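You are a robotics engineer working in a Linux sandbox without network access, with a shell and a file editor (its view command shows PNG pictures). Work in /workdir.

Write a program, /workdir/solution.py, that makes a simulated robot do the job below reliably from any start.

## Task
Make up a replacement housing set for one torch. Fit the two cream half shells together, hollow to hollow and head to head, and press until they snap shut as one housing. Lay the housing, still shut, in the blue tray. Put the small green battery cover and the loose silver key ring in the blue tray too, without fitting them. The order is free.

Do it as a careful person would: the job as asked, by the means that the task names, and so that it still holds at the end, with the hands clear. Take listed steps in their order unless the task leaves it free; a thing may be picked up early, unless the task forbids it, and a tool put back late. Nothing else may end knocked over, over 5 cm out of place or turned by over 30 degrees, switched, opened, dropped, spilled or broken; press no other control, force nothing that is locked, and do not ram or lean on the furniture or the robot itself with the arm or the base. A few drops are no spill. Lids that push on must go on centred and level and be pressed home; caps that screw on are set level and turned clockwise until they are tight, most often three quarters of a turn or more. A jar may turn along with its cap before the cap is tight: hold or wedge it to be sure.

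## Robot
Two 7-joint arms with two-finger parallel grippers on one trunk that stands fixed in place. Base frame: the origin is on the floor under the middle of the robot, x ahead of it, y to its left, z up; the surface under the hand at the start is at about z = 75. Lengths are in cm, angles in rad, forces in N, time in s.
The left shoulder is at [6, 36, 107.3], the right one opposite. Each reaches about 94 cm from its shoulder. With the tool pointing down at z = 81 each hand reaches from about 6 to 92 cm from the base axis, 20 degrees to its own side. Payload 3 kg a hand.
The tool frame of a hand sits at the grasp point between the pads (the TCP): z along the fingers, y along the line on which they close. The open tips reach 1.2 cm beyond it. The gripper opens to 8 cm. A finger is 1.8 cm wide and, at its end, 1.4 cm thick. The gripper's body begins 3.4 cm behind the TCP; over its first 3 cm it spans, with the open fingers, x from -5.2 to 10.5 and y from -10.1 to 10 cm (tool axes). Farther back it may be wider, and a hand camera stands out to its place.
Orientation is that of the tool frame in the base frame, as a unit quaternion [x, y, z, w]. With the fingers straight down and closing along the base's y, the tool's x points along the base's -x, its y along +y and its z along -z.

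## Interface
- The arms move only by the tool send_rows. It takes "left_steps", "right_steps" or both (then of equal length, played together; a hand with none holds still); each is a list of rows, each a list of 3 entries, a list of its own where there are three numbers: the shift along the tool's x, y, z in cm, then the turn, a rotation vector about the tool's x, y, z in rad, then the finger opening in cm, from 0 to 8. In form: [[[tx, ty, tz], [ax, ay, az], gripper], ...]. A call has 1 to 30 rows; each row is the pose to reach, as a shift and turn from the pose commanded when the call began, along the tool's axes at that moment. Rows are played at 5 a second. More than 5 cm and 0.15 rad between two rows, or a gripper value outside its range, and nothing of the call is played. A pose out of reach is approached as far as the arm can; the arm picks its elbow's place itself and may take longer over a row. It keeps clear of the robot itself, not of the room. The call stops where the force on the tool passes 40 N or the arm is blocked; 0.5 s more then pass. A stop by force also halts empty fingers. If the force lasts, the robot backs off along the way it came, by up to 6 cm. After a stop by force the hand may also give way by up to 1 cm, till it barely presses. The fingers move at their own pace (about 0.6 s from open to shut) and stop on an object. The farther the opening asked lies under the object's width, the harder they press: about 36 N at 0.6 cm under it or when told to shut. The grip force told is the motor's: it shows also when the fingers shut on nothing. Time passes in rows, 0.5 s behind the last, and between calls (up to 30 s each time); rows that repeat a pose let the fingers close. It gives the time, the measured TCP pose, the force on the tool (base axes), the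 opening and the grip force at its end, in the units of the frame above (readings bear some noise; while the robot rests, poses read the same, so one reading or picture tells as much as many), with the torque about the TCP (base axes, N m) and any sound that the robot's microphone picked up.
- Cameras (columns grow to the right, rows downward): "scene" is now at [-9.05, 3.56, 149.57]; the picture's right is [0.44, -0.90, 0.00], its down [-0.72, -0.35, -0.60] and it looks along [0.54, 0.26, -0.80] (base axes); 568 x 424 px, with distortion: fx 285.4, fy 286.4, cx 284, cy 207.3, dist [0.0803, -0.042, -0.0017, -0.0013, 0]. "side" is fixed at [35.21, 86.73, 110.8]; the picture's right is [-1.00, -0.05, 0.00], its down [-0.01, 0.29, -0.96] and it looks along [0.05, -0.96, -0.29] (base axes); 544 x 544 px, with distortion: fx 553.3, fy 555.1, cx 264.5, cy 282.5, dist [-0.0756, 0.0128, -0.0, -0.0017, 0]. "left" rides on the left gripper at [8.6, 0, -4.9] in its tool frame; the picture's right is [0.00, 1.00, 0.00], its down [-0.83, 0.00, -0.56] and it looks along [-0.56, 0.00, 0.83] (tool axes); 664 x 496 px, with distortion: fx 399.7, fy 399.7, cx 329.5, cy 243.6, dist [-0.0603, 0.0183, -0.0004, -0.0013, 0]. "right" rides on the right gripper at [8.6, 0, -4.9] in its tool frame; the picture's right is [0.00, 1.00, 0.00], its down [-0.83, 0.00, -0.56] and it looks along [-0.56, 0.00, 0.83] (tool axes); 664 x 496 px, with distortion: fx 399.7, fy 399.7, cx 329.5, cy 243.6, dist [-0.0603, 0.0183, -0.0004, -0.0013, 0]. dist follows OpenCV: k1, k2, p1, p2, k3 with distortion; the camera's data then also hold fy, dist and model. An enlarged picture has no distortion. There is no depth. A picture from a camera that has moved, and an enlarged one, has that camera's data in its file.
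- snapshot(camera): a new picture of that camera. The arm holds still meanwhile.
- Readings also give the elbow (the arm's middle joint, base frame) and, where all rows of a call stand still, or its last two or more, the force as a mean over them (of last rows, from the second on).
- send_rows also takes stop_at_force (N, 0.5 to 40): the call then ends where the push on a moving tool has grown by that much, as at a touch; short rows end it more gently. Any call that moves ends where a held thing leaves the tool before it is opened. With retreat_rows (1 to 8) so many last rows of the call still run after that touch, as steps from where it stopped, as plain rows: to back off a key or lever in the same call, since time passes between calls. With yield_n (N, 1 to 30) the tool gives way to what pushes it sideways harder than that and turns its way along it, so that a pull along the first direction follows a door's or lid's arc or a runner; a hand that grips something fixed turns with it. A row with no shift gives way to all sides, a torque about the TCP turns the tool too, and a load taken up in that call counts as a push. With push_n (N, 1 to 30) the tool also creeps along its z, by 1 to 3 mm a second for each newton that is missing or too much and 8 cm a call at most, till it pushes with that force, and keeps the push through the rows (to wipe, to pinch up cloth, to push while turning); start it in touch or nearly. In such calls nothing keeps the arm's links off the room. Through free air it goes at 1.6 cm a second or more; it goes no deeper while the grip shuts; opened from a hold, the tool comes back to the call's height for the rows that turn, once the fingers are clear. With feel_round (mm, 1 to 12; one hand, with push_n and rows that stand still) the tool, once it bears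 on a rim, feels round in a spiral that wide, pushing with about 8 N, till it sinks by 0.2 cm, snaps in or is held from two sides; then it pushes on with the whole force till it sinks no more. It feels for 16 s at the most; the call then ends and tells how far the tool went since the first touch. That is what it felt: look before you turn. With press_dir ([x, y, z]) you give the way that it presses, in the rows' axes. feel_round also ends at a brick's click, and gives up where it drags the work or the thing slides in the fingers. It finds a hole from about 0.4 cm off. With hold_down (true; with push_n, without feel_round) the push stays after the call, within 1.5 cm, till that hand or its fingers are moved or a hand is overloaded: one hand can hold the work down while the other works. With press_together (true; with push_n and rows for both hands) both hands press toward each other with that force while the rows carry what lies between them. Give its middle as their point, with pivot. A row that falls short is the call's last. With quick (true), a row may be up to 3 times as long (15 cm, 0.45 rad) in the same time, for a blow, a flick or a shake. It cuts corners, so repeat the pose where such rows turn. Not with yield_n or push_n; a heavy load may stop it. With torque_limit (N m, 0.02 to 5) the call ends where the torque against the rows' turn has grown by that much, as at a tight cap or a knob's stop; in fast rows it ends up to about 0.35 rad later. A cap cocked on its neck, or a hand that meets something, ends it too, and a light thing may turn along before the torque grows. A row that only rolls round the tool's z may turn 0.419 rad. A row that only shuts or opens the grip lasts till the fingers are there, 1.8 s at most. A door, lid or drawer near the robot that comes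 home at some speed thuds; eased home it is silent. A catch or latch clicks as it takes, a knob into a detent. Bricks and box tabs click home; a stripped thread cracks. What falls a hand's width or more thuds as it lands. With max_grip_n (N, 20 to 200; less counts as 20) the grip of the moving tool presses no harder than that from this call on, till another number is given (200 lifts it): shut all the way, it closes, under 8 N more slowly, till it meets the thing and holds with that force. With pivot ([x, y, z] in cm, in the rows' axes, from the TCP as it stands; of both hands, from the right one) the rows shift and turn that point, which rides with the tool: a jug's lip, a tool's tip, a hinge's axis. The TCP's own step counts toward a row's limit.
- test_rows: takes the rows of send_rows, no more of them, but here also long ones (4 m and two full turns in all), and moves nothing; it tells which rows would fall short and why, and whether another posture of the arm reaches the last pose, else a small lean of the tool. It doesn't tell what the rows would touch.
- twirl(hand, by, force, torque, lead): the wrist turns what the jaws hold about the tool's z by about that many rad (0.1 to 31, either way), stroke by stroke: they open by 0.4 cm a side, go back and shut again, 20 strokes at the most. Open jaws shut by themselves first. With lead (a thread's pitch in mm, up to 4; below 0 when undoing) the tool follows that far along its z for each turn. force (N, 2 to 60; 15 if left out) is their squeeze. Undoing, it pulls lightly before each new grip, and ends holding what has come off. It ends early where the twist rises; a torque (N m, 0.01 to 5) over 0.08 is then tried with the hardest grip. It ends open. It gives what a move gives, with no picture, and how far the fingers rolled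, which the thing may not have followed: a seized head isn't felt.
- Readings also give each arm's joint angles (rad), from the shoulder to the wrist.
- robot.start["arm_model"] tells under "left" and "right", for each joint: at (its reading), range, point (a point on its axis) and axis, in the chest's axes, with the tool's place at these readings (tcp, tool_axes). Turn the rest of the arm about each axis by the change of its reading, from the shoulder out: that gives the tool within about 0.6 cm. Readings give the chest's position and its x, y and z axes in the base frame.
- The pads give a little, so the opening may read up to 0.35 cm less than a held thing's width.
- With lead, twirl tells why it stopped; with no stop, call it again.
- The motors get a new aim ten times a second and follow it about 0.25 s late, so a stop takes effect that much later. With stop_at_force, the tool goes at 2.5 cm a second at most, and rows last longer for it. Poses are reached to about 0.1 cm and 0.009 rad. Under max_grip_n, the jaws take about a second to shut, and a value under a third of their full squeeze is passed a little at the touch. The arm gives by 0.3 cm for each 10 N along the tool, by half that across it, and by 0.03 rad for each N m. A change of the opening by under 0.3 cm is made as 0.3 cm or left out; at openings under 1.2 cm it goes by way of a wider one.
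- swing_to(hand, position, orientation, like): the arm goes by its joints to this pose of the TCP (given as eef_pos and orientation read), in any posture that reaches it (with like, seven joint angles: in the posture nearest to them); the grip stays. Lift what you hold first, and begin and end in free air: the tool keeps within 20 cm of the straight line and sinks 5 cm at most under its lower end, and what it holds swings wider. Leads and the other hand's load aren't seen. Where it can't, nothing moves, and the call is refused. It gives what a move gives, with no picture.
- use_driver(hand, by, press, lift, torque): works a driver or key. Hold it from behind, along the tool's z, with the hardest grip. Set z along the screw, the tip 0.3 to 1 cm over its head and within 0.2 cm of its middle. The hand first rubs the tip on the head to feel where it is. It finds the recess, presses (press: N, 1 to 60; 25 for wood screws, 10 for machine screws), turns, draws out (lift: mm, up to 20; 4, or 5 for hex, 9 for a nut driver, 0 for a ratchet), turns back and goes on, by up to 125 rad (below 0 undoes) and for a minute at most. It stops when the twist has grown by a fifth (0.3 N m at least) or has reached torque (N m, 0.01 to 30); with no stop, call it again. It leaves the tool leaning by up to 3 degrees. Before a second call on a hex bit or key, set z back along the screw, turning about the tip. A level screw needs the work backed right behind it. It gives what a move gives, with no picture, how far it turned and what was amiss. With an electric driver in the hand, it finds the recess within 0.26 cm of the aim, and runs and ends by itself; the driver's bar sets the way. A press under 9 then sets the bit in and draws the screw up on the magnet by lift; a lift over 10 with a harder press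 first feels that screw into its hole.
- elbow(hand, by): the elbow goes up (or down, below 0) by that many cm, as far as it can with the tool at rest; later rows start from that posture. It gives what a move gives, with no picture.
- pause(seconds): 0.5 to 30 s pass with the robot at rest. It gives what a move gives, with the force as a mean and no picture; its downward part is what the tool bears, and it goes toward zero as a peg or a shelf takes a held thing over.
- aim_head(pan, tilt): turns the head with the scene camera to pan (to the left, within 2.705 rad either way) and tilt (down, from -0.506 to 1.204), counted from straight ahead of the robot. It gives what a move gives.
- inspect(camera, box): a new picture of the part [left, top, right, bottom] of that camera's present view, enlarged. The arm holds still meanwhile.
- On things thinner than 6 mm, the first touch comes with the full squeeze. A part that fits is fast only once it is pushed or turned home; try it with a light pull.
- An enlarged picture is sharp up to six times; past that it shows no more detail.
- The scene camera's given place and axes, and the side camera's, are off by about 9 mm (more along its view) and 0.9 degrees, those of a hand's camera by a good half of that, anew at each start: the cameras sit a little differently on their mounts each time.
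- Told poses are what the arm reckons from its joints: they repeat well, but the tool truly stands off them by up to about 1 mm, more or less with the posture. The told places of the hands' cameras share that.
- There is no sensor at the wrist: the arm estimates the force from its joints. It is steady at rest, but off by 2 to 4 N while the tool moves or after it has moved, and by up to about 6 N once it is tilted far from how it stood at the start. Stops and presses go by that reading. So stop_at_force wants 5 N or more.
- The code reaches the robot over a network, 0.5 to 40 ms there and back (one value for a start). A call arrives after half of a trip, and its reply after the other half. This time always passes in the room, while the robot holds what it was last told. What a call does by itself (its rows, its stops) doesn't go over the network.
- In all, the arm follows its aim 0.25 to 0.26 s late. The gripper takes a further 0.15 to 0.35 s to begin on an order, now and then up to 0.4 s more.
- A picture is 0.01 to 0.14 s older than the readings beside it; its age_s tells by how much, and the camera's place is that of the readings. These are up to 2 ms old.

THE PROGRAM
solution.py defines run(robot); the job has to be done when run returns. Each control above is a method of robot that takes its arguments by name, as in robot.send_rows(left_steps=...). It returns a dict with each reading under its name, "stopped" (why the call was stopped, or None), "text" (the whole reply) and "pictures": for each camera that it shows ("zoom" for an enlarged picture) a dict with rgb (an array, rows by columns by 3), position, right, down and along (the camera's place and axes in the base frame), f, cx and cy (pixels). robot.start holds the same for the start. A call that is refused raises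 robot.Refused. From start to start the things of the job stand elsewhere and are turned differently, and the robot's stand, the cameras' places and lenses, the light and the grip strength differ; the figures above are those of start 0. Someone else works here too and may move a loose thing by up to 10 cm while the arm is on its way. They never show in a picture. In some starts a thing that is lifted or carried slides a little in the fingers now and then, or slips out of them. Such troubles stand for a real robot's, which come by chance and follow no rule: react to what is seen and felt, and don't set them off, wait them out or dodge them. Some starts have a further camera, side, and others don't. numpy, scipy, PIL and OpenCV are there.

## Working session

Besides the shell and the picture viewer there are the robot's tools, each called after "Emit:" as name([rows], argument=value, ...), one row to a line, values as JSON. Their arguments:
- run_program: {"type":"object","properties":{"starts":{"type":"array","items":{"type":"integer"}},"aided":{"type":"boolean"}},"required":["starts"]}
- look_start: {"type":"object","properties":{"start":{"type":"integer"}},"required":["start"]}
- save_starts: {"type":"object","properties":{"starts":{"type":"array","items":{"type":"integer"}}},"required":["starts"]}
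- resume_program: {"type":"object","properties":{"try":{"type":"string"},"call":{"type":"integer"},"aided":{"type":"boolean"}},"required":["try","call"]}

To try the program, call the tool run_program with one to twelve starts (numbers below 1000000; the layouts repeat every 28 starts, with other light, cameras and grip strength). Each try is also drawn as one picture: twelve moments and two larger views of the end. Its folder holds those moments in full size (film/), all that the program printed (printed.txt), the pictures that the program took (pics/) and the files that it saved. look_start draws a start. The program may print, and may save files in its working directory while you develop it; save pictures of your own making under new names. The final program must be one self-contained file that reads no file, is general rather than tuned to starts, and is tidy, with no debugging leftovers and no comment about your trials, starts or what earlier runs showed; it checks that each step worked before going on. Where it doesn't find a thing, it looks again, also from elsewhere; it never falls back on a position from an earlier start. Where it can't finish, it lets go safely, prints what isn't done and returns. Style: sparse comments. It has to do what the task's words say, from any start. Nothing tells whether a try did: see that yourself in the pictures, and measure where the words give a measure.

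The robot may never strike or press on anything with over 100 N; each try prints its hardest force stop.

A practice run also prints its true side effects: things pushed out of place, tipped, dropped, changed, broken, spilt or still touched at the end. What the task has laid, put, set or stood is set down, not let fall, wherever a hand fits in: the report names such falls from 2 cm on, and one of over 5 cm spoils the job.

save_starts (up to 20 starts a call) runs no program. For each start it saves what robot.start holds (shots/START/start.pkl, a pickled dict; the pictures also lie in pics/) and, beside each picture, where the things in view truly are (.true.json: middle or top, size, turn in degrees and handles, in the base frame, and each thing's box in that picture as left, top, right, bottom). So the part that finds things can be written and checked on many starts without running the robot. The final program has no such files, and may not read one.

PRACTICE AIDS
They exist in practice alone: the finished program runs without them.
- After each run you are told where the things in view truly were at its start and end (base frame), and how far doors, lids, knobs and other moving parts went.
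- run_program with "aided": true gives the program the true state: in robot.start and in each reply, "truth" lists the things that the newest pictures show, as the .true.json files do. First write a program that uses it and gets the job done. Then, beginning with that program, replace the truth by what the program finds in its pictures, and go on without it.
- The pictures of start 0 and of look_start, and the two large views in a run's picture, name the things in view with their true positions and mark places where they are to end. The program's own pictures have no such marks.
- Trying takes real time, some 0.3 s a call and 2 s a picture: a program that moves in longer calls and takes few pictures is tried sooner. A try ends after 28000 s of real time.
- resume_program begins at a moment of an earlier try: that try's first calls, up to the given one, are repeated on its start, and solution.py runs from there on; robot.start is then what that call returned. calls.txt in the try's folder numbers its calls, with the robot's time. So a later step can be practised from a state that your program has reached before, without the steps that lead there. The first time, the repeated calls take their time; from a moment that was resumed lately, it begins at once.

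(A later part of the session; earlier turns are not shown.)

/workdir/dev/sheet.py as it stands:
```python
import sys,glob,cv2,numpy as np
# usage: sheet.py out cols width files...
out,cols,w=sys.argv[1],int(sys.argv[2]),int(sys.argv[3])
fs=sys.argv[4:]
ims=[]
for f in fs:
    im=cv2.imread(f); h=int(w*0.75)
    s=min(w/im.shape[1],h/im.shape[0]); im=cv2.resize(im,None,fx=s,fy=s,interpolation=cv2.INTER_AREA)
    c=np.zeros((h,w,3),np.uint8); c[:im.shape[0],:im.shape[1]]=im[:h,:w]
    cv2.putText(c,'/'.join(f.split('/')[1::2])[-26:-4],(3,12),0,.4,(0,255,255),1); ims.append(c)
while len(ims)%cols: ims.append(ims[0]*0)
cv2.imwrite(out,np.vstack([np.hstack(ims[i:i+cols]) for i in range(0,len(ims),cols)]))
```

Emit:
run_program(starts=[5,7,13], aided=true)

```text
start 5: the program ran to its end; ended at 1819 s after 982 calls; force stops 13, the hardest at 59 N; side effects: key ring was dropped, not set down; key ring was let fall 6 cm into its place; picture: runs/037_start5/film.png
truly, at the start (base frame, cm): lower shell middle [42.5, -36.4, 75.7], turned 54.0 degrees; blue parts tray top [49.9, 16.7, 75.3], turned 41.0 degrees; battery cover middle [60.9, -8.8, 75.2], turned 75.0 degrees; blue parts tray middle [49.9, 16.7, 77.0], turned 41.0 degrees; key ring middle [64.2, -20.2, 75.1], turned -120.0 degrees; press lever middle [68.9, 26.2, 100.2], turned to -0.0 degrees (shut 0.0, open 100.0); press ram middle [74.0, 22.0, 91.0], slid to -0.0 (shut 0.0, open 5.2); screw jar middle [61.0, 41.0, 78.0], turned 90.0 degrees; torch button middle [68.0, 36.3, 76.4], slid to -0.0 (shut 0.0, open 0.1); torch middle [69.0, 37.0, 76.2], turned 159.0 degrees; mating upper half middle [52.8, -3.0, 75.7], turned 90.0 degrees; light module middle [73.1, -26.9, 75.5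], turned -96.0 degrees; steel parts dish middle [45.0, 47.0, 76.7], turned 90.0 degrees; torch middle [72.8, -45.2, 76.2], turned 64.0 degrees; light module middle [73.4, -21.1, 75.7], turned -131.0 degrees; light module middle [77.0, -30.9, 75.5], turned -80.0 degrees
truly, at the end (base frame, cm): lower shell middle [49.4, 16.8, 76.1], turned 147.0 degrees; blue parts tray top [54.1, 17.5, 75.3], turned 30.0 degrees; battery cover middle [52.2, 20.5, 75.6], turned 31.0 degrees; blue parts tray middle [54.1, 17.5, 77.0], turned 30.0 degrees; key ring middle [55.1, 13.0, 75.5], turned -146.0 degrees; mating upper half middle [49.2, 16.4, 77.2], turned 147.0 degrees; press lever middle [68.9, 26.2, 100.2], turned to -0.0 degrees (shut 0.0, open 100.0); press ram middle [74.0, 22.0, 91.0], slid to -0.0 (shut 0.0, open 5.2); torch button middle [68.0, 36.3, 76.4], slid to -0.0 (shut 0.0, open 0.1); screw jar middle [61.0, 41.0, 78.0], turned 90.0 degrees; torch middle [69.0, 37.0, 76.2], turned 159.0 degrees; steel parts dish middle [45.0, 47.0, 76.7], turned 90.0 degrees; pliers middle [44.9, 58.8, 75.8], turned -180.0 degrees; light tester middle [91.0, 37.0, 78.1], turned 90.0 degrees; light module middle [73.4, -21.1, 75.7], turned -131.0 degrees
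truly, parts that move: press lever turns from 0 (shut) to 100 (open) degrees: -0 at the start, -0 to -0 on the way, -0 at the end; press ram slides from 0 (shut) to 52 (open) mm: -0 at the start, -0 to -0 on the way, -0 at the end; torch button slides from 0 (shut) to 1 (open) mm: -0 at the start, -0 to -0 on the way, -0 at the end; tuck box lid turns from 0 (shut) to 150 (open) degrees: -0 at the start, -0 to -0 on the way, -0 at the end; module switch slides from 0 (shut) to 0 (open) mm: -0 at the start, -0 to -0 on the way, -0 at the end
Trying again: the fingers have no room beside the ring
Trying again: stopped in row 9 (right hand): the force on the tool changed by as much as was asked; the commanded pose now lies on the row's line, as far along as the tool got
Trying again: stopped in row 9 (right hand): the force on the tool changed by as much as was asked; the commanded pose now lies on the row's line, as far along as the tool got
Trying again: stopped in row 8 (right hand): the force on the tool changed by as much as was asked; the commanded pose now lies on the row's line, as far along as the tool got
Trying again: a pose is out of reach
Trying again: stopped in row 9 (right hand): the force on the tool changed by as much as was asked; the commanded pose now lies on the row's line, as far along as the tool got
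Trying again: the fingers did not reach the bench beside the ring
Trying again: stopped in row 4 (right hand): the force on the tool passed its limit at 50 N (the readings are from after the stop); the commanded pose is now the measured one
Trying again: the ring is not to be found
Trying again: the ring is not to be found
Trying again: stopped in row 12 (right hand): the force on the tool changed by as much as was asked; the commanded pose now lies on the row's line, as far along as the tool got
Trying again: stopped in row 13 (right hand): the force on the tool changed by as much as was asked; the commanded pose now lies on the row's line, as far along as the tool got
Trying again: stopped in row 4 (right hand): the force on the tool changed by as much as was asked; the commanded pose now lies on the row's line, as far along as the tool got
Trying again: stopped in row 4 (right hand): the force on the tool changed by as much as was asked; the commanded pose now lies on the row's line, as far along as the tool got

start 7: the program ran to its end; ended at 1515 s after 875 calls; force stops 0; side effects: pass tray was pushed out of place; battery cover was let fall 2 cm into its place; picture: runs/037_start7/film.png
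truly, at the start (base frame, cm): lower shell middle [47.9, -11.0, 75.7], turned 13.0 degrees; blue parts tray top [47.0, 16.1, 75.3], turned 135.0 degrees; battery cover middle [69.2, -9.3, 75.2], turned -138.0 degrees; blue parts tray middle [47.0, 16.1, 77.0], turned 135.0 degrees; key ring middle [68.1, -22.5, 75.1], turned -165.0 degrees; press lever middle [73.9, 21.2, 100.2], turned to -0.0 degrees (shut 0.0, open 100.0); press ram middle [79.0, 17.0, 91.0], slid to -0.0 (shut 0.0, open 5.2); screw jar middle [66.0, 36.0, 78.0], turned 90.0 degrees; mating upper half middle [57.8, -8.0, 75.7], turned 90.0 degrees; torch button middle [73.0, 31.2, 76.4], slid to -0.0 (shut 0.0, open 0.1); steel parts dish middle [50.0, 42.0, 76.7], turned 90.0 degrees; torch middle [74.0, 32.0, 76.2], turned 159.0 degrees; light module middle [78.4, -26.1, 75.7], turned -131.0 degrees; light module middle [78.1, -32.0, 75.5], turned -96.0 degrees; light module middle [81.6, -27.7, 75.7], turned -106.0 degrees; light module middle [82.3, -30.5, 75.7], turned 59.0 degrees
truly, at the end (base frame, cm): lower shell middle [45.2, 17.4, 76.1], turned 49.0 degrees; blue parts tray top [42.3, 22.0, 75.3], turned 136.0 degrees; battery cover middle [37.9, 24.2, 75.8], turned 144.0 degrees; blue parts tray middle [42.3, 22.0, 77.0], turned 136.0 degrees; key ring middle [37.3, 24.7, 75.5], turned 157.0 degrees; mating upper half middle [44.9, 17.6, 77.2], turned 49.0 degrees; press lever middle [73.9, 21.2, 100.2], turned to -0.0 degrees (shut 0.0, open 100.0); steel parts dish middle [50.0, 42.0, 76.7], turned 90.0 degrees; screw jar middle [66.0, 36.0, 78.0], turned 90.0 degrees; press ram middle [79.0, 17.0, 91.0], slid to -0.0 (shut 0.0, open 5.2); torch button middle [73.0, 31.2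, 76.4], slid to -0.0 (shut 0.0, open 0.1); torch middle [74.0, 32.0, 76.2], turned 159.0 degrees; pliers middle [49.9, 53.8, 75.8], turned 180.0 degrees
truly, parts that move: press lever turns from 0 (shut) to 100 (open) degrees: -0 at the start, -0 to -0 on the way, -0 at the end; press ram slides from 0 (shut) to 52 (open) mm: -0 at the start, -0 to -0 on the way, -0 at the end; torch button slides from 0 (shut) to 1 (open) mm: -0 at the start, -0 to -0 on the way, -0 at the end; tester power slider slides from 0 (shut) to 10 (open) mm: 0 at the start, 0 to 0 on the way, 0 at the end; module switch slides from 0 (shut) to 0 (open) mm: -0 at the start, -0 to -0 on the way, -0 at the end
Trying again: the fingers did not reach the bench beside the ring
Trying again: the fingers did not reach the bench beside the ring
Trying again: the fingers did not reach the bench beside the ring
Trying again: the fingers did not reach the bench beside the ring
Trying again: the fingers did not reach the bench beside the ring
Trying again: the ring is not to be found
Trying again: the ring is not to be found
Trying again: the ring is not to be found
Trying again: the ring is not to be found
Trying again: the ring is not to be found
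Trying again: the ring is not to be found
Trying again: the fingers did not reach the bench beside the cover
Trying again: stopped in row 14 (right hand): the force on the tool changed by as much as was asked; the commanded pose now lies on the row's line, as far along as the tool got
Trying again: the fingers did not reach the bench beside the cover
Trying again: the fingers did not reach the bench beside the cover
Trying again: the fingers did not reach the bench beside the cover
Trying again: stopped in row 14 (right hand): the force on the tool changed by as much as was asked; the commanded pose now lies on the row's line, as far along as the tool got
Trying again: the fingers did not reach the bench beside the cover
Trying again: the fingers did not reach the bench beside the cover
Trying again: the fingers did not reach the bench beside the cover
Trying again: the fingers did not reach the bench beside the cover
Trying again: the fingers did not reach the bench beside the cover
Trying again: the fingers did not reach the bench beside the cover
Trying again: stopped in row 13 (right hand): the force on the tool changed by as much as was asked; the commanded pose now lies on the row's line, as far along as the tool got
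Trying again: the fingers did not reach the bench beside the cover
Trying again: the fingers did not reach the bench beside the cover
Trying again: the fingers did not reach the bench beside the cover
Trying again: the fingers did not reach the bench beside the cover
Trying again: a pose is out of reach

start 13: the program ran to its end; ended at 6427 s after 3080 calls; force stops 0; side effects: pass tray was pushed out of place; picture: runs/037_start13/film.png
truly, at the start (base frame, cm): lower shell middle [51.2, -18.5, 75.7], turned 134.0 degrees; blue parts tray top [42.7, 24.8, 75.3], turned 88.0 degrees; battery cover middle [68.2, -6.5, 75.2], turned 136.0 degrees; blue parts tray middle [42.7, 24.8, 77.0], turned 88.0 degrees; key ring middle [63.6, -4.5, 75.1], turned -99.0 degrees; press lever middle [68.9, 26.2, 100.2], turned to -0.0 degrees (shut 0.0, open 100.0); press ram middle [74.0, 22.0, 91.0], slid to -0.0 (shut 0.0, open 5.2); light module middle [73.4, -21.1, 75.7], turned -131.0 degrees; light module middle [73.1, -26.9, 75.5], turned -96.0 degrees; light module middle [76.6, -22.7, 75.7], turned -106.0 degrees; screw jar middle [61.0, 41.0, 78.0], turned 90.0 degrees; light module middle [77.3, -25.5, 75.7], turned 59.0 degrees; mating upper half middle [52.8, -3.0, 75.7], turned 90.0 degrees; light module middle [77.0, -30.9, 75.5], turned -80.0 degrees; light module middle [81.3, -23.7, 75.7], turned -144.0 degrees; torch button middle [68.0, 36.3, 76.4], slid to -0.0 (shut 0.0, open 0.1)
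truly, at the end (base frame, cm): lower shell middle [52.3, 29.8, 76.1], turned 132.0 degrees; blue parts tray top [50.4, 27.9, 75.3], turned 90.0 degrees; battery cover middle [55.8, 31.3, 75.6], turned -72.0 degrees; blue parts tray middle [50.4, 27.9, 77.0], turned 90.0 degrees; key ring middle [38.6, 27.6, 75.3], turned -131.0 degrees; mating upper half middle [52.2, 29.7, 77.3], turned 132.0 degrees; steel parts dish middle [45.0, 47.0, 76.7], turned 90.0 degrees; screw jar middle [61.0, 41.0, 78.0], turned 90.0 degrees; press lever middle [68.9, 26.2, 100.2], turned to -0.0 degrees (shut 0.0, open 100.0); torch button middle [68.0, 36.3, 76.4], slid to -0.0 (shut 0.0, open 0.1); press ram middle [74.0, 22.0, 91.0], slid to -0.0 (shut 0.0, open 5.2); torch middle [69.0, 37.0, 76.2], turned 159.0 degrees; pliers middle [44.9, 58.8, 75.8], turned -180.0 degrees; kitchen scale middle [71.0, 54.0, 75.9], turned 90.0 degrees; tester power slider middle [85.3, 39.9, 81.7], slid to 0.0 (shut 0.0, open 1.0); light tester middle [91.0, 37.0, 78.1], turned 90.0 degrees
truly, parts that move: press lever turns from 0 (shut) to 100 (open) degrees: -0 at the start, -0 to -0 on the way, -0 at the end; press ram slides from 0 (shut) to 52 (open) mm: -0 at the start, -0 to -0 on the way, -0 at the end; torch button slides from 0 (shut) to 1 (open) mm: -0 at the start, -0 to -0 on the way, -0 at the end; tester power slider slides from 0 (shut) to 10 (open) mm: 0 at the start, 0 to 0 on the way, 0 at the end; tuck box lid turns from 0 (shut) to 150 (open) degrees: -0 at the start, -0 to -0 on the way, -0 at the end; module switch slides from 0 (shut) to 0 (open) mm: -0 at the start, -0 to -0 on the way, -0 at the end
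Trying again: the tray has moved
Trying again: the ring is not to be found
Trying again: the ring is not to be found
Trying again: the ring is not to be found
Trying again: the ring is not to be found
Trying again: the ring is not to be found
Trying again: stopped in row 6 (right hand): the force on the tool changed by as much as was asked; the commanded pose now lies on the row's line, as far along as the tool got
Trying again: the ring is not to be found
Trying again: the fingers did not reach the bench beside the ring
Trying again: the ring is not to be found
Trying again: the fingers did not reach the bench beside the ring
Trying again: the ring is not to be found
Trying again: the ring is not to be found
Trying again: the fingers did not reach the bench beside the ring
Trying again: the fingers did not reach the bench beside the ring
Trying again: the ring is not to be found
Trying again: the ring is not to be found
Trying again: the ring is not to be found
Trying again: the fingers have no room beside the cover
Trying again: the cover is not held
Trying again: the cover is not held
Trying again: the cover is not held
Trying again: the cover is not held
Trying again: the cover is not held
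Trying again: the fingers did not reach the bench beside the ring
Trying again: the ring is not held
Trying again: the fingers did not reach the bench beside the ring
Trying again: the fingers did not reach the bench beside the ring
Trying again: the fingers did not reach the bench beside the ring
Trying again: the fingers did not reach the bench beside the ring
Trying again: the fingers did not reach the bench beside the ring
Trying again: the fingers did not reach the bench beside the ring
Trying again: the fingers did not reach the bench beside the ring
Trying again: the fingers did not reach the bench beside the ring
```

```bash
cd /workdir; for k in 5 7; do echo "#### $k"; grep -v '^     \|^marks\|^ touch\|^ grip\|^fit\|^check' runs/037_start$k/log.txt | sed -n '/=====/,$p' | cut -c1-150 | head -62; done
```

```text
#### 5
===== ring [-5.4 -7.4] 0 77
pick ring [ 64.324 -20.104  75.029] [20.  0.  0.] 0 0 ([64.2, -20.2, 75.1], -120.0, 0)
pick ring [53.134 10.795 75.029] [110.   0.   0.] 0 0 ([52.9, 10.6, 75.5], -15.0, 178)
tray [50.051 16.852 74.999] [ 2. -2.  0.] 2.7 ([50.2, 16.9, 77.0], 41.0, 0)
 down -0.02 [0.7 0.9 2.4] 2.36
END True 114 ([52.7, 16.5, 75.5], -85.0, 179) [ 1.769 -2.002  0.503] ([50.3, 16.8, 77.0], 41.0, 0)
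===== ring [-6.4 -0. ] 0 114
pick ring [52.976 16.704 75.029] [90.  0.  0.] 1.5 0 ([52.7, 16.5, 75.5], -85.0, 179)
drag ring [46.088 12.985 75.029] [-4.95 -4.95  0.  ] -0.37573375888174276 ([46.2, 13.0, 75.5], -139.0, 178)
 on [0.035 0.027 0.401] [ 0.6 -1.   2.4]
drag ring [41.325  7.899 75.029] [3.234 1.339 0.   ] 0.5110789255860785 ([41.2, 7.8, 75.5], -147.0, 178)
 on [0.046 0.027 1.801] [1.1 0.4 2. ]
drag ring [41.317  7.739 75.029] [2.475 2.475 0.   ] 0.4135128996540641 ([41.2, 7.8, 75.5], -147.0, 178)
 on [-0.07   0.078  0.571] [ 2.3 -0.6  3.1]
TROUBLE the fingers have no room beside the ring 185 [44.03 10.49 81.9 ]
pick ring [43.939  9.987 75.029] [170.   0.   0.] 0 1 ([43.7, 9.9, 75.5], -142.0, 180)
tray [45.747 11.198 75.023] [-2. -2.  0.] 13.3 ([45.7, 11.1, 77.0], 33.0, 0)
 down 0.03 [ 1.7 -0.4  2.6] 2.36
END True 208 ([45.0, 8.4, 75.5], -95.0, 179) [-9.355 -3.074  0.486] ([45.7, 11.2, 77.0], 33.0, 0)
===== ring [-7.25 -3.  ] 0.5 208
pick ring [45.182  8.505 75.029] [20.  0.  0.] 0 0 ([45.0, 8.4, 75.5], -95.0, 179)
pick ring [37.11  -0.009 75.029] [40.  0.  0.] 0 1 ([37.1, 0.0, 75.1], 44.0, 179)
tray [45.747 11.198 75.023] [-2. -2.  0.] 9.6 ([45.7, 11.2, 77.0], 33.0, 0)
 down 0.23 [ 0.2 -1.   2. ] 2.45
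END True 249 ([45.2, 8.5, 75.7], 38.0, 171) [-1.932 -1.961  0.677] ([45.7, 11.2, 77.0], 33.0, 0)
===== ring [ -2.  -10.4] 0 249
pick ring [45.113  8.479 75.029] [0. 0. 0.] 0 1 ([45.2, 8.5, 75.7], 38.0, 171)
pick ring [51.371 -0.213 75.029] [130.   0.   0.] 0 0 ([51.3, -0.3, 75.1], 92.0, 2)
tray [45.747 11.198 75.023] [-2. -2.  0.] 13.3 ([45.7, 11.2, 77.0], 33.0, 0)
 down 0.47 [ 0.8 -0.9  2.6] 2.45
END True 282 ([45.2, 8.4, 75.7], 0.0, 8) [-1.986 -2.045  0.677] ([45.7, 11.2, 77.0], 33.0, 0)
===== ring [3.265 0.009] 0 282
pick ring [45.553  8.532 75.329] [10.  0.  0.] 0 0 ([45.2, 8.4, 75.7], 0.0, 8)
drag ring [50.498 13.448 75.029] [4.95 4.95 0.  ] -0.5684863856433591 ([50.3, 13.3, 75.5], -179.0, 178)
 on [-0.021  0.039  0.381] [ 0.1 -1.8  1.6]
pick ring [56.045 17.528 75.029] [0. 0. 0.] 0 0 ([55.7, 17.5, 75.5], 164.0, 178)
TROUBLE stopped in row 9 (right hand): the force on the tool changed by as much as was asked; the commanded pose now lies on the row's line, as far al
pick ring [56.084 17.679 75.029] [0. 0. 0.] 0 0 ([55.7, 17.6, 75.5], 165.0, 179)
TROUBLE stopped in row 9 (right hand): the force on the tool changed by as much as was asked; the commanded pose now lies on the row's line, as far al
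pick ring [56.269 18.214 75.029] [0. 0. 0.] 0 0 ([55.9, 18.2, 75.5], 168.0, 179)
TROUBLE stopped in row 8 (right hand): the force on the tool changed by as much as was asked; the commanded pose now lies on the row's line, as far al
TROUBLE a pose is out of reach 346 [56.61 18.53 80.1 ]
pick ring [55.989 18.272 75.029] [10.  0.  0.] 0 0 ([55.7, 18.2, 75.5], 168.0, 179)
TROUBLE stopped in row 9 (right hand): the force on the tool changed by as much as was asked; the commanded pose now lies on the row's line, as far al
pick ring [56.168 18.913 75.029] [0. 0. 0.] 1.5 0 ([55.7, 18.7, 75.5], 169.0, 179)
TROUBLE the fingers did not reach the bench beside the ring 372 [56.21 18.98 76.63]
TROUBLE stopped in row 4 (right hand): the force on the tool passed its limit at 50 N (the readings are from after the stop); the commanded pose is no
END False 384 ([55.8, 18.6, 75.5], 169.0, 179) [12.464  0.708  0.476] ([51.2, 16.1, 77.0], 30.0, 0)
===== ring [4.79  2.225] 1.5 384
SCRAMBLE TROUBLE stopped in row 5 (right hand): the force on the tool passed its limit at 52 N (the readings are from after the stop); the commanded p
pick ring [56.176 18.691 75.029] [0. 0. 0.] 1.5 0 ([55.8, 18.6, 75.5], 169.0, 179)
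tray [51.509 16.328 74.997] [ 2.  0. -0.] 2.2 ([51.3, 15.9, 77.0], 30.0, 0)
 down 2.37 [1.2 0.4 2.9] 2.45
END True 430 ([51.8, 17.3, 77.5], -173.0, 146) [8.404 1.805 2.476] ([51.3, 15.9, 77.0], 30.0, 0)
===== ring [0.249 6.448] 0 430
pick ring [ 71.218 -56.516  75.029] [70.  0.  0.] 0 0 ([51.8, 17.3, 77.5], -173.0, 146)
SCRAMBLE TROUBLE stopped in row 6 (right hand): the force on the tool changed by as much as was asked; the commanded pose now lies on the row's line, 
TROUBLE the ring is not to be found 626 [ 69.45 -50.38  87.86]
UNTANGLE [-0.052, 0.175, 1.1, 2.281, -0.843, 1.121, -0.824]
TROUBLE the ring is not to be found 741 [ 70.86 -56.03  87.86]
END False 745 ([51.8, 17.3, 77.5], -173.0, 146) [0.734 0.697 2.504] ([51.3, 15.9, 77.0], 30.0, 0)
===== cover [-5.6 -7.4] 0.2 745
#### 7
===== ring [-5.4  7.4] 0 84
pick ring [ 68.201 -22.442  74.987] [160.   0.   0.] 0 1 ([68.1, -22.5, 75.1], -165.0, 0)
drag ring [42.885  9.775 74.987] [1.848 0.765 0.   ] 0.306128297800346 ([43.0, 9.5, 75.5], 69.0, 180)
 on [0.046 0.062 0.603] [ 0.1 -0.9  3.4]
pick ring [43.118 11.066 74.987] [40.  0.  0.] 0 0 ([42.9, 10.9, 75.5], -6.0, 179)
TROUBLE the fingers did not reach the bench beside the ring 124 [43.2  11.03 76.95]
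pick ring [43.303 11.027 74.987] [170.   0.   0.] 3 1 ([43.1, 10.8, 75.5], -14.0, 178)
TROUBLE the fingers did not reach the bench beside the ring 133 [43.32 11.02 76.94]
pick ring [43.571 10.72  74.987] [120.   0.   0.] 3 0 ([43.3, 10.7, 75.5], -19.0, 178)
TROUBLE the fingers did not reach the bench beside the ring 142 [43.61 10.75 76.95]
pick ring [43.506 10.875 74.987] [20.  0.  0.] 1.5 0 ([43.5, 10.6, 75.5], -20.0, 178)
TROUBLE the fingers did not reach the bench beside the ring 150 [43.52 10.91 76.95]
pick ring [43.911 10.597 74.987] [150.   0.   0.] 3 1 ([43.7, 10.5, 75.5], -21.0, 178)
TROUBLE the fingers did not reach the bench beside the ring 162 [43.9  10.69 76.9 ]
pick ring [43.656 10.721 74.987] [150.   0.   0.] 3 0 ([43.7, 10.5, 75.5], -22.0, 178)
tray [47.05  16.184 75.001] [-3.  3.  0.] 10.7 ([47.4, 16.1, 77.0], 136.0, 0)
 down 0.16 [-1.2 -1.   3.8] 2.44
END True 185 ([47.1, 11.9, 75.7], -84.0, 171) [-3.062  2.996  0.7  ] ([47.4, 16.1, 77.0], 136.0, 0)
===== ring [-6.4  0. ] 0 185
pick ring [47.175 12.229 74.987] [0. 0. 0.] 0 0 ([47.1, 11.9, 75.7], -84.0, 171)
pick ring [51.305 13.455 74.987] [60.  0.  0.] 4.5 1 ([51.1, 13.4, 75.5], -69.0, 0)
tray [47.05  16.184 75.001] [-3.  3.  0.] 10.7 ([47.5, 16.7, 77.0], 136.0, 0)
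 down 0.03 [0.7 0.1 3.9] 2.37
END True 220 ([47.0, 11.9, 75.5], 118.0, 0) [-2.991  3.067  0.5  ] ([47.4, 16.7, 77.0], 136.0, 0)
===== ring [-7.25  3.  ] 0.5 220
pick ring [47.146 12.102 74.987] [0. 0. 0.] 0 0 ([47.0, 11.9, 75.5], 118.0, 0)
pick ring [49.294 13.493 74.987] [0. 0. 0.] 1.5 0 ([49.1, 13.3, 75.5], -88.0, 178)
tray [47.05  16.184 75.001] [-3.  3.  0.] 10.7 ([47.4, 15.9, 77.0], 136.0, 0)
 down 0.25 [-0.6  0.9  4. ] 2.37
END True 260 ([47.1, 11.9, 75.7], 81.0, 172) [-3.062  2.996  0.7  ] ([47.4, 15.9, 77.0], 136.0, 0)
===== ring [-2.  10.4] 0 260
pick ring [46.984 12.067 74.987] [90.  0.  0.] 0 0 ([47.1, 11.9, 75.7], 81.0, 172)
pick ring [40.923  4.093 74.987] [160.   0.   0.] 3 1 ([40.9, 4.0, 75.1], 13.0, 178)
tray [47.05  16.184 75.001] [-3.  3.  0.] 10.7 ([47.4, 15.9, 77.0], 136.0, 0)
 down 0.1 [0.9 0.7 3. ] 2.44
END True 293 ([47.1, 12.0, 75.5], 108.0, 178) [-2.992  2.925  0.5  ] ([47.5, 16.0, 77.0], 136.0, 0)
===== ring [3.979 1.758] 0 293
pick ring [47.26  12.255 74.987] [100.   0.   0.] 0 0 ([47.1, 12.0, 75.5], 108.0, 178)
TROUBLE the ring is not to be found 341 [ 53.08 -17.27 106.02]
TROUBLE the ring is not to be found 376 [ 53.   -17.31 106.08]
END False 380 ([42.6, 19.2, 76.3], 141.0, 137) [5.279 1.008 1.303] ([47.6, 16.0, 77.0], 136.0, 0)
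===== ring [2.617 0.051] 1.5 380
SCRAMBLE TROUBLE the ring is not to be found
TROUBLE the ring is not to be found 447 [ 53.   -17.28 105.99]
TROUBLE the ring is not to be found 482 [ 53.01 -17.31 106.  ]
END False 486 ([42.6, 19.2, 76.3], 141.0, 137) [5.743 1.235 1.313] ([47.6, 16.0, 77.0], 136.0, 0)
===== ring [-1.627 -4.653] 0 486
UNTANGLE [1.388, 0.229, -1.271, 1.995, 0.668, 1.534, 0.705]
SCRAMBLE TROUBLE the ring is not to be found
TROUBLE the ring is not to be found 555 [ 53.02 -17.32 106.1 ]
TROUBLE the ring is not to be found 590 [ 53.15 -17.18 106.07]
END False 594 ([42.6, 19.2, 76.3], 141.0, 137) [5.767 1.221 1.305] ([47.6, 16.0, 77.0], 136.0, 0)
===== cover [-5.6  7.4] 0.2 594
pick cover [52.596 18.646 74.987] [-135.2    0.     0. ] 0 1 ([52.5, 18.6, 75.6], -136.0, 0)
drag cover [45.257  8.5   74.987] [2.475 2.475 0.   ] 0.6483331340644277 ([45.3, 8.3, 75.6], 152.0, 0)
 on [ 0.021 -0.023  0.573] [ 1.1 -1.2  1.9]
pick cover [47.705 10.904 74.987] [151.2   0.    0. ] 0 0 ([47.7, 10.7, 75.6], 152.0, 0)
tray [47.629 16.113 74.997] [-2.  3. -0.] 10.8 ([47.8, 16.3, 77.0], 136.0, 0)
 down 0.0 [ 1.2 -0.4  2.2] 1.12
END True 637 ([47.2, 12.5, 75.6], 136.0, 0) [-2.188  2.907  0.603] ([47.8, 16.3, 77.0], 136.0, 0)
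===== cover [4.662 1.019] 0 637
pick cover [47.205 12.62  74.987] [136.4   0.    0. ] 0 0 ([47.2, 12.5, 75.6], 136.0, 0)
```

```bash
cd /workdir; awk '$1>=108 && $1<=134' runs/037_start7/trace.txt | cut -c1-150; ls runs/037_start7/pics | sed -n 1,400p | grep png | tr '\n' ' ' | cut -c1-900
```

```text
108 181.4 [45.4  7.4 87.9] [ 0.7   0.41  0.2   2.04 -0.54  0.8  -1.08] 0.0 [ 1.4 -1.3  1.9]
109 184.3 [43.2 10.  82.5] [ 0.76  0.51  0.13  2.06 -0.12  0.58 -0.08] 0.0 [ 0.3 -0.4  2.3]
110 186.0 [43.3  9.9 79.7] [ 0.77  0.57  0.12  2.05 -0.13  0.53 -0.07] 0.0 [0.1 0.1 2.3]
111 190.8 [43.3 10.  77.1] [ 0.79  0.63  0.09  2.03 -0.12  0.48 -0.08] 0.0 [ 0.1 -0.9  3.4] stopped in row 21 (right hand): the force on the tool chan
112 192.7 [45.2 10.7 77. ] [ 0.78  0.67  0.09  1.96 -0.12  0.52 -0.1 ] 0.0 [-1.7 -1.4  4.4]
113 193.9 [45.2 10.6 81.8] [ 0.76  0.56  0.11  1.99 -0.1   0.6  -0.1 ] 0.0 [1.1 0.7 0.7]
114 195.4 [45.2 10.6 81.8] [ 0.77  0.56  0.11  1.99 -0.1   0.6  -0.1 ] 8.0 [1.2 1.  1. ]
115 196.2 [45.1 10.6 84. ] [ 0.76  0.52  0.12  2.   -0.1   0.63 -0.11] 8.0 [-0.4  1.1  0. ]
116 198.7 [45.4 10.9 87.9] [0.78 0.58 0.07 1.71 0.06 1.13 0.29] 8.0 [-1.4 -1.3  1.3]
118 200.2 [43.1 11.  83.6] [ 0.84  0.5   0.07  2.03 -0.05  0.62  0.24] 5.38 [ 0.1 -1.   2.6]
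119 203.6 [43.2 11.1 77. ] [ 0.85  0.65  0.05  2.   -0.08  0.5   0.26] 4.02 [-0.6 -0.5  2.1]
120 204.5 [43.1 11.  77. ] [ 0.84  0.65  0.06  2.   -0.07  0.49  0.25] 4.02 [-0.1 -1.7  0.1]
121 205.4 [43.1 11.1 77. ] [ 0.84  0.65  0.06  2.   -0.07  0.49  0.26] 4.02 [ 0.  -2.   0.8]
122 206.4 [43.1 11.1 77.1] [ 0.84  0.65  0.06  2.   -0.07  0.5   0.25] 4.02 [ 0.  -1.4  0. ]
123 207.3 [43.1 11.  77. ] [ 0.85  0.65  0.05  2.   -0.07  0.5   0.26] 4.02 [-0.4 -1.   0.7]
124 208.9 [43.2 11.  77. ] [ 0.84  0.65  0.05  2.   -0.08  0.5   0.26] 4.02 [-0.8 -0.8  1.9] stopped in row 5 (right hand): the force on the tool chan
125 210.2 [43.2 11.  77. ] [ 0.84  0.65  0.05  2.   -0.08  0.5   0.26] 4.72 [-0.8 -0.9  1.2]
126 211.8 [43.2 10.9 85. ] [ 0.83  0.47  0.07  2.03 -0.06  0.64  0.25] 4.72 [0.9 0.2 0.9]
127 213.3 [43.2 10.9 85. ] [ 0.82  0.48  0.08  2.03 -0.05  0.65  0.24] 8.0 [0.4 1.  0.9]
128 215.1 [43.6 11.5 87.8] [0.8  0.57 0.1  1.74 0.   1.13 0.19] 8.0 [ 0.3  0.1 -0.4]
130 216.6 [43.3 11.  83.5] [ 0.8   0.51  0.1   2.03 -0.08  0.61  0.13] 5.5 [-1.3 -0.4  2.1]
131 219.7 [43.3 11.  77. ] [ 0.81  0.65  0.08  2.   -0.1   0.5   0.14] 4.0 [-1.6  0.2  3.3]
132 220.7 [43.3 11.1 77. ] [ 0.81  0.65  0.09  1.99 -0.1   0.5   0.14] 4.0 [-1.7  0.2  2.1]
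133 222.7 [43.3 11.  76.9] [ 0.82  0.65  0.08  2.   -0.11  0.5   0.15] 4.0 [-0.4  0.   1.7] stopped in row 7 (right hand): the force on the tool chang
134 223.8 [43.3 11.  76.9] [ 0.82  0.65  0.08  2.   -0.11  0.5   0.15] 4.71 [-0.3 -0.2  1.1]
000_left.png 000_right.png 000_scene.png 000_side.png 005_right.png 007_right.png 010_right.png 012_right.png 014_right.png 017_right.png 019_right.png 022_right.png 025_right.png 026_zoom.png 027_zoom.png 029_right.png 030_zoom.png 032_right.png 033_zoom.png 037_zoom.png 052_zoom.png 053_zoom.png 074_right.png 083_right.png 086_zoom.png 099_right.png 107_right.png 111_zoom.png 130_right.png 142_right.png 156_right.png 166_right.png 176_right.png 185_right.png 199_right.png 213_right.png 218_right.png 222_right.png 237_right.png 251_right.png 257_right.png 260_right.png 279_right.png 294_right.png 300_right.png 303_right.png 318_right.png 330_right.png 335_right.png 338_right.png 355_right.png 357_right.png 361_right.png 363_right.png 365_right.png 367_right.png 369_right.png 371_right.png 373_right.png 375_right.png 378_right.png 380_right.png 382_right.png 384_right.png 386_right.png 3
```

```bash
cd /workdir; d=runs/037_start7/pics; python3 dev/sheet.py dev/m.png 3 520 $d/130_right.png $d/142_right.png $d/156_right.png $d/166_right.png $d/176_right.png $d/199_right.png
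```

```text
(no output)
```

View /workdir/dev/m.png

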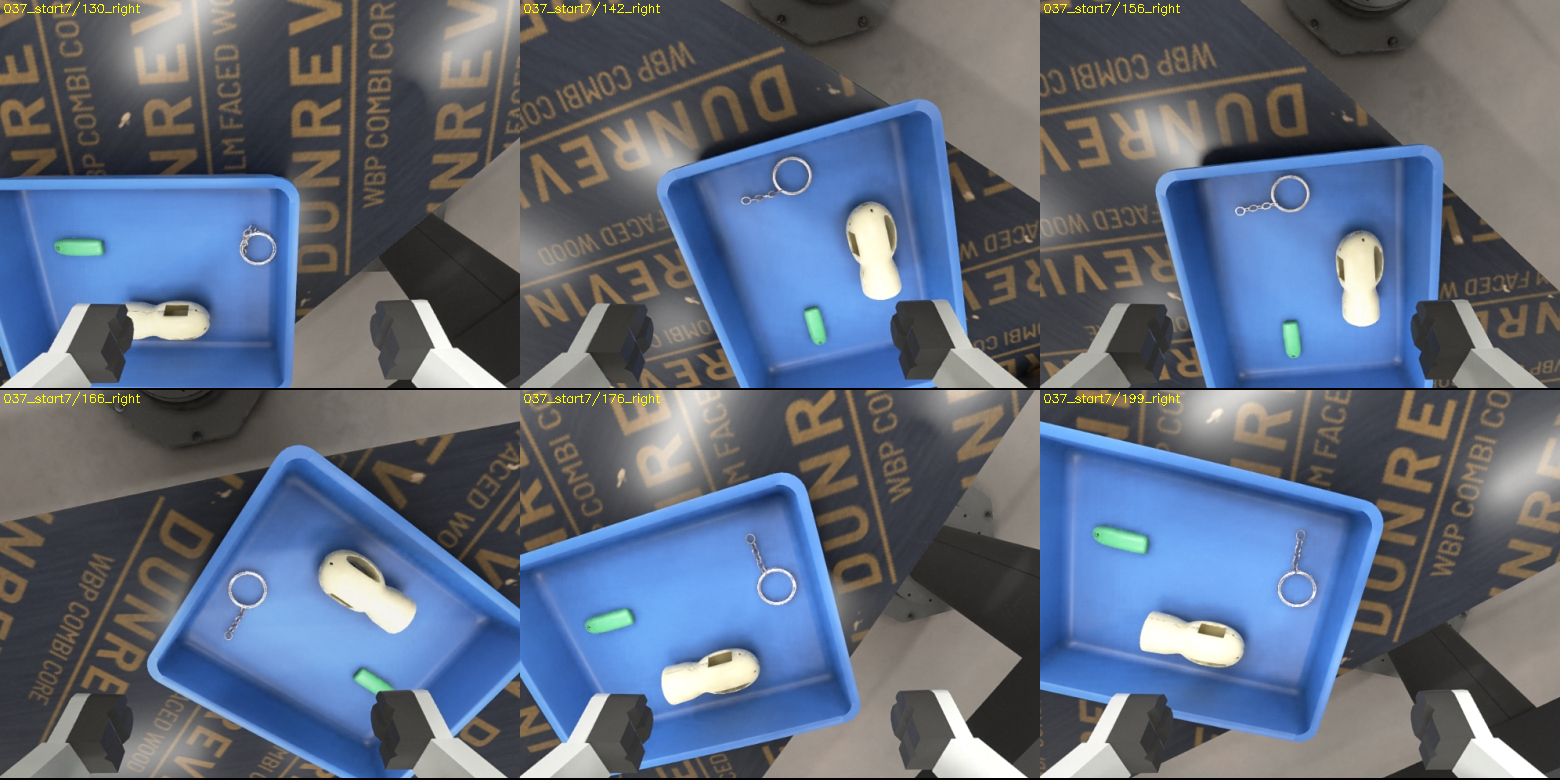

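```bash
cd /workdir; grep -n "marks \[ *71\.[0-9]* *-56\|pick ring \[ 71" runs/037_start5/log.txt | head -20; grep -h "^marks" runs/03[0-6]*/log.txt | awk '{print $NF}' | sort -n | uniq -c | awk '$2<160' | tr '\n' ';'; sed -n '/=====/,$p' runs/037_start13/log.txt | grep -v '^     \|^marks\|^ touch\|^ grip\|^fit\|^check' | cut -c1-130 | head -24
```

```text
146:marks [ 71.23  -56.582  75.029] 181
149:marks [ 71.234 -56.563  75.029] 2
150:pick ring [ 71.218 -56.516  75.029] [70.  0.  0.] 0 0 ([51.8, 17.3, 77.5], -173.0, 146)
152:marks [ 71.231 -56.53   75.029] 309
155:marks [ 71.238 -56.523  75.029] 287
164:marks [ 71.215 -56.544  75.029] 304
167:marks [ 71.245 -56.572  75.029] 247
177:marks [ 71.229 -56.569  75.029] 2
178:marks [ 71.206 -56.573  75.029] 300
181:marks [ 71.243 -56.5    75.029] 293
184:marks [ 71.222 -56.511  75.029] 303
194:marks [ 71.174 -56.557  75.029] 315
197:marks [ 71.206 -56.559  75.029] 311
207:marks [ 71.226 -56.593  75.029] 183
210:marks [ 71.235 -56.585  75.029] 130
253:marks [ 71.216 -56.544  75.029] 273
256:marks [ 71.21  -56.536  75.029] 265
     28 0;      1 15;      1 61;      1 68;      1 94;===== ring [-5.4  7.4] 0 79
pick ring [63.813 -4.487 75.   ] [40.  0.  0.] 0 0 ([63.6, -4.5, 75.1], -99.0, 0)
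drag ring [35.45 22.52 75.  ] [3.536 3.536 0.   ] 0.5903350972349474 ([35.2, 22.4, 75.5], 65.0, 180)
 on [0.007 0.057 0.58 ] [-0.7  0.9  1.6]
pick ring [38.066 25.115 75.   ] [10.  0.  0.] 0 1 ([38.1, 25.1, 75.5], 33.0, 179)
tray [42.862 24.788 75.014] [3. 2. 0.] 11.2 ([45.0, 26.8, 77.0], 86.0, 0)
 down 0.01 [ 0.  -1.   1.2] 2.39
TROUBLE the tray has moved 140 [38.75  1.   96.13]
pick ring [38.094 25.099 75.   ] [10.  0.  0.] 0 1 ([38.1, 25.2, 75.5], 32.0, 178)
tray [45.126 26.76  75.009] [1. 5. 0.] 11.6 ([45.0, 26.8, 77.0], 86.0, 0)
 down 0.03 [-0.9  0.4  1.4] 2.39
END True 162 ([40.1, 28.2, 75.5], 18.0, 178) [3.335 2.855 0.486] ([45.0, 26.9, 77.0], 85.0, 0)
===== ring [-6.4  0. ] 0 162
pick ring [40.095 28.167 75.   ] [10.  0.  0.] 0 1 ([40.1, 28.2, 75.5], 18.0, 178)
TROUBLE the ring is not to be found 275 [ 76.27 -42.6   87.92]
UNTANGLE [-1.634, -0.75, 1.515, 1.939, 1.033, 1.883, 0.454]
TROUBLE the ring is not to be found 379 [ 76.31 -42.43  87.82]
END False 383 ([43.1, 20.5, 76.6], -169.0, 109) [-6.398  1.535  1.592] ([45.0, 26.9, 77.0], 85.0, 0)
===== ring [-7.25  3.  ] 0.5 383
SCRAMBLE TROUBLE the ring is not to be found
UNTANGLE [-1.635, -0.689, 1.548, 1.941, 0.993, 1.843, 0.482]
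TROUBLE the ring is not to be found 585 [ 76.31 -42.5   87.9 ]
TROUBLE the ring is not to be found 686 [ 70.95 -56.23  87.87]
END False 690 ([43.1, 20.5, 76.6], -169.0, 109) [-6.552  1.551  1.603] ([45.0, 26.9, 77.0], 85.0, 0)
```

```bash
cd /workdir; for r in $(ls -d runs/0[12]*_start* | awk -F_ '!s[$1]++'); do echo -n "$r:$(grep -c CHAIN $r/solution.py) "; done; echo; cat dev/s4.py | head -30; for r in runs/02[2-9]*/log.txt; do grep -H -A3 "pick ring" $r | grep TROUBLE | cut -c1-60,150-220; done | head -30
```

```text
runs/010_start24:0 runs/011_start24:0 runs/012_start0:0 runs/013_start0:1 runs/014_start4:1 runs/015_start0:1 runs/016_start4:1 runs/017_start1:1 runs/018_start9:1 runs/019_start9:1 runs/020_start27:1 runs/023_start11:5 runs/024_start0:4 runs/025_start0:4 runs/026_start0:4 runs/027_start0:4 runs/028_start0:4 runs/029_start0:4 

def run(robot):
    global CARRY_GRIP
    job = Job(wrap_robot(robot)); job.survey(); arm = job.arm
    for k in range(10):
        name = 'ring'
        CARRY_GRIP = (20, 200)[k % 2]
        try:
            thing = job.locate(name); job.pick(name, thing, *job.choose_grip(name, thing, GRIPS[name]))
            p, g = arm.p.copy(), arm.gap
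            job.go(p + 3 * UP, step=0.8)
            job.go(p + 3 * UP + [-8, 0, 0], step=2); job.go(p + 3 * UP, step=2)
            job.go(p + 3 * UP + [-8, 0, 0], turn('z', 0.5) @ arm.R, step=2); job.go(p + 3 * UP, turn('z', -0.5) @ arm.R, step=2)
            g2 = arm.gap
            job.set_down()
            log('RES', CARRY_GRIP, 'ok', g, g2)
        except Trouble as e:
            log('RES', CARRY_GRIP, 'TROUBLE', str(e)[:70], job.robot.n); job.let_go()
runs/023_start2/log.txt-TROUBLE stopped in row 4 (right hand.9  82.91]
runs/028_start0/log.txt-SCRAMBLE TROUBLE the ring is not hel
runs/028_start0/log.txt-SCRAMBLE TROUBLE stopped in row 4 (r
runs/028_start0/log.txt-TROUBLE stopped in row 8 (right hand.84 80.97]
runs/028_start0/log.txt-TROUBLE stopped in row 3 (right hand.79 80.85]
runs/028_start0/log.txt-TROUBLE the fingers did not reach th
runs/028_start0/log.txt-TROUBLE the fingers did not reach th
runs/029_start0/log.txt-RES 20 TROUBLE stopped in row 3 (rig
runs/029_start2/log.txt-RES 20 TROUBLE stopped in row 4 (rig
runs/029_start2/log.txt-RES 200 TROUBLE stopped in row 5 (ri
runs/029_start2/log.txt-RES 20 TROUBLE stopped in row 4 (rig
```

```bash
cd /workdir; grep -n CHAIN runs/013_start0/solution.py runs/023_start11/solution.py | cut -c1-220; grep -n -i "chain\|hang\b" runs/020_start27/solution.py | cut -c1-200 | head; grep -n "TRAY_HEIGHT +" runs/020_start27/solution.py runs/012_start0/solution.py | cut -c1-200;  grep -B6 -A3 "TROUBLE stopped in row 4" runs/023_start2/log.txt | cut -c1-170
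```

```text
runs/013_start0/solution.py:250:    border = max(cv2.findContours(mask, cv2.RETR_EXTERNAL, cv2.CHAIN_APPROX_NONE)[0], key=len)[:, 0].astype(float)
runs/023_start11/solution.py:299:    border = max(cv2.findContours(mask, cv2.RETR_EXTERNAL, cv2.CHAIN_APPROX_NONE)[0], key=len)[:, 0].astype(float)
runs/023_start11/solution.py:643:    patches = cv2.findContours(teal, cv2.RETR_EXTERNAL, cv2.CHAIN_APPROX_NONE)[0]
runs/023_start11/solution.py:681:CHAIN = 2.8
runs/023_start11/solution.py:1101:            self.go(crossing[0] + CHAIN * UP, step=1.5)
runs/023_start11/solution.py:1102:            self.go(crossing[-1] + CHAIN * UP, step=2.0)
289:    border = max(cv2.findContours(mask, cv2.RETR_EXTERNAL, cv2.CHAIN_APPROX_NONE)[0], key=len)[:, 0].astype(float)
547:    """Silver rings, with x along the chain. A ring beside a white torch scores below zero."""
571:        chain = np.sum(np.maximum(white - bulk - 25, 0)[beside] * np.exp(2j * np.arctan2(d[:, 1], d[:, 0])))
573:        found.append(Pose(turn('z', np.angle(chain) / 2), at_height(centre, bench), -1 if attached else score[cell]))
938:        hang = self.load[1]
939:        height = self.bench + hang + TRAY_HEIGHT + 0.6
962:        name, hang = self.load
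963:        arm.move(at_height(arm.p, floor + hang + 0.5), step=0.5, stop_at_force=8)
966:        log(' down', round(arm.p[2] - floor - hang, 2), arm.force, arm.gap)
runs/020_start27/solution.py:939:        height = self.bench + hang + TRAY_HEIGHT + 0.6
 grip [0.021 0.013 0.096] [ 0.1  0.7 -0.1] 3.48 85
tray [35.837 26.658 75.097] [ 3. -1.  0.] 9.9 ([35.9, 26.6, 77.0], 40.0, 0)
 down -0.04 [0.4 3.  0.8] 3.48
pick ring [ 60.542 -28.145  75.104] [-76.5   0.    0. ] 0 1 ([60.6, -28.3, 75.1], -29.0, 0)
 touch [ 0.038 -0.055 -0.034] [ 0.7  3.2 -0.6]
 grip [ 0.038 -0.055 -0.024] [-0.5  1.5 -2.5] 2.4 106
TROUBLE stopped in row 4 (right hand): the held thing left the tool; the commanded pose is now the measured one 112 [44.46 25.9  82.91]
TROUBLE the ring has moved 120 [42.85 23.66 79.78]
TROUBLE the ring has moved 128 [43.35 23.96 79.79]
TROUBLE the ring has moved 136 [43.43 24.12 79.75]
```

```bash
cd /workdir; for r in runs/01[2-9]_* runs/02[0-2]_*; do f=$r/log.txt; [ -f $f ] || f=$r/printed.txt; echo "$r: $(grep -c 'pick ring' $f) $(sed -n '/pick ring/,$p' $f | grep -i 'TROUBLE\|^tray' | sed 's/stopped in row [0-9]* (right hand): //; s/; the commanded pose is now the measured one//' | cut -c1-100 | head -4 | tr '\n' '|')"; done | cut -c1-380
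```

```text
runs/012_start0: 0 
runs/013_start0: 0 
runs/013_start4: 0 
runs/014_start4: 0 
runs/015_start0: 0 
runs/016_start4: 1 tray [0.061 0.562 0.   ] 1.0 [3. 2. 0.] ([43.9, 13.5, 77.0], 98.0, 0)|
runs/017_start1: 1 tray [44.475 22.429 75.079] [3. 0. 0.] -3.6 ([44.2, 22.4, 77.0], 171.0, 0)|
runs/017_start10: 1 tray [55.528 23.718 74.909] [ 3. -0. -0.] 2.8 ([55.0, 23.5, 77.0], -119.0, 0)|
runs/017_start27: 1 TROUBLE a pose is out of reach 170|TROUBLE a pose is out of reach 179|TROUBLE a pose is out of reach 216|TROUBLE a pose is out of reach 231|
runs/017_start3: 1 tray [43.75   8.934 75.054] [-3. -3. -0.] 17.8 ([43.8, 8.9, 77.0], -159.0, 0)|
runs/017_start5: 1 TROUBLE the held thing left the tool 86|
runs/017_start9: 3 TROUBLE the held thing left the tool 145|TROUBLE a pose is out of reach 164|TROUBLE a pose is out of reach 173|TROUBLE the fingers did not reach the bench beside the ring 188|
runs/018_start9: 0 
runs/019_start9: 0 
runs/020_start27: 1 tray [51.687 25.235 75.129] [ 3. -3.  0.] -6.2 ([51.7, 25.1, 77.0], 7.0, 0)|
```

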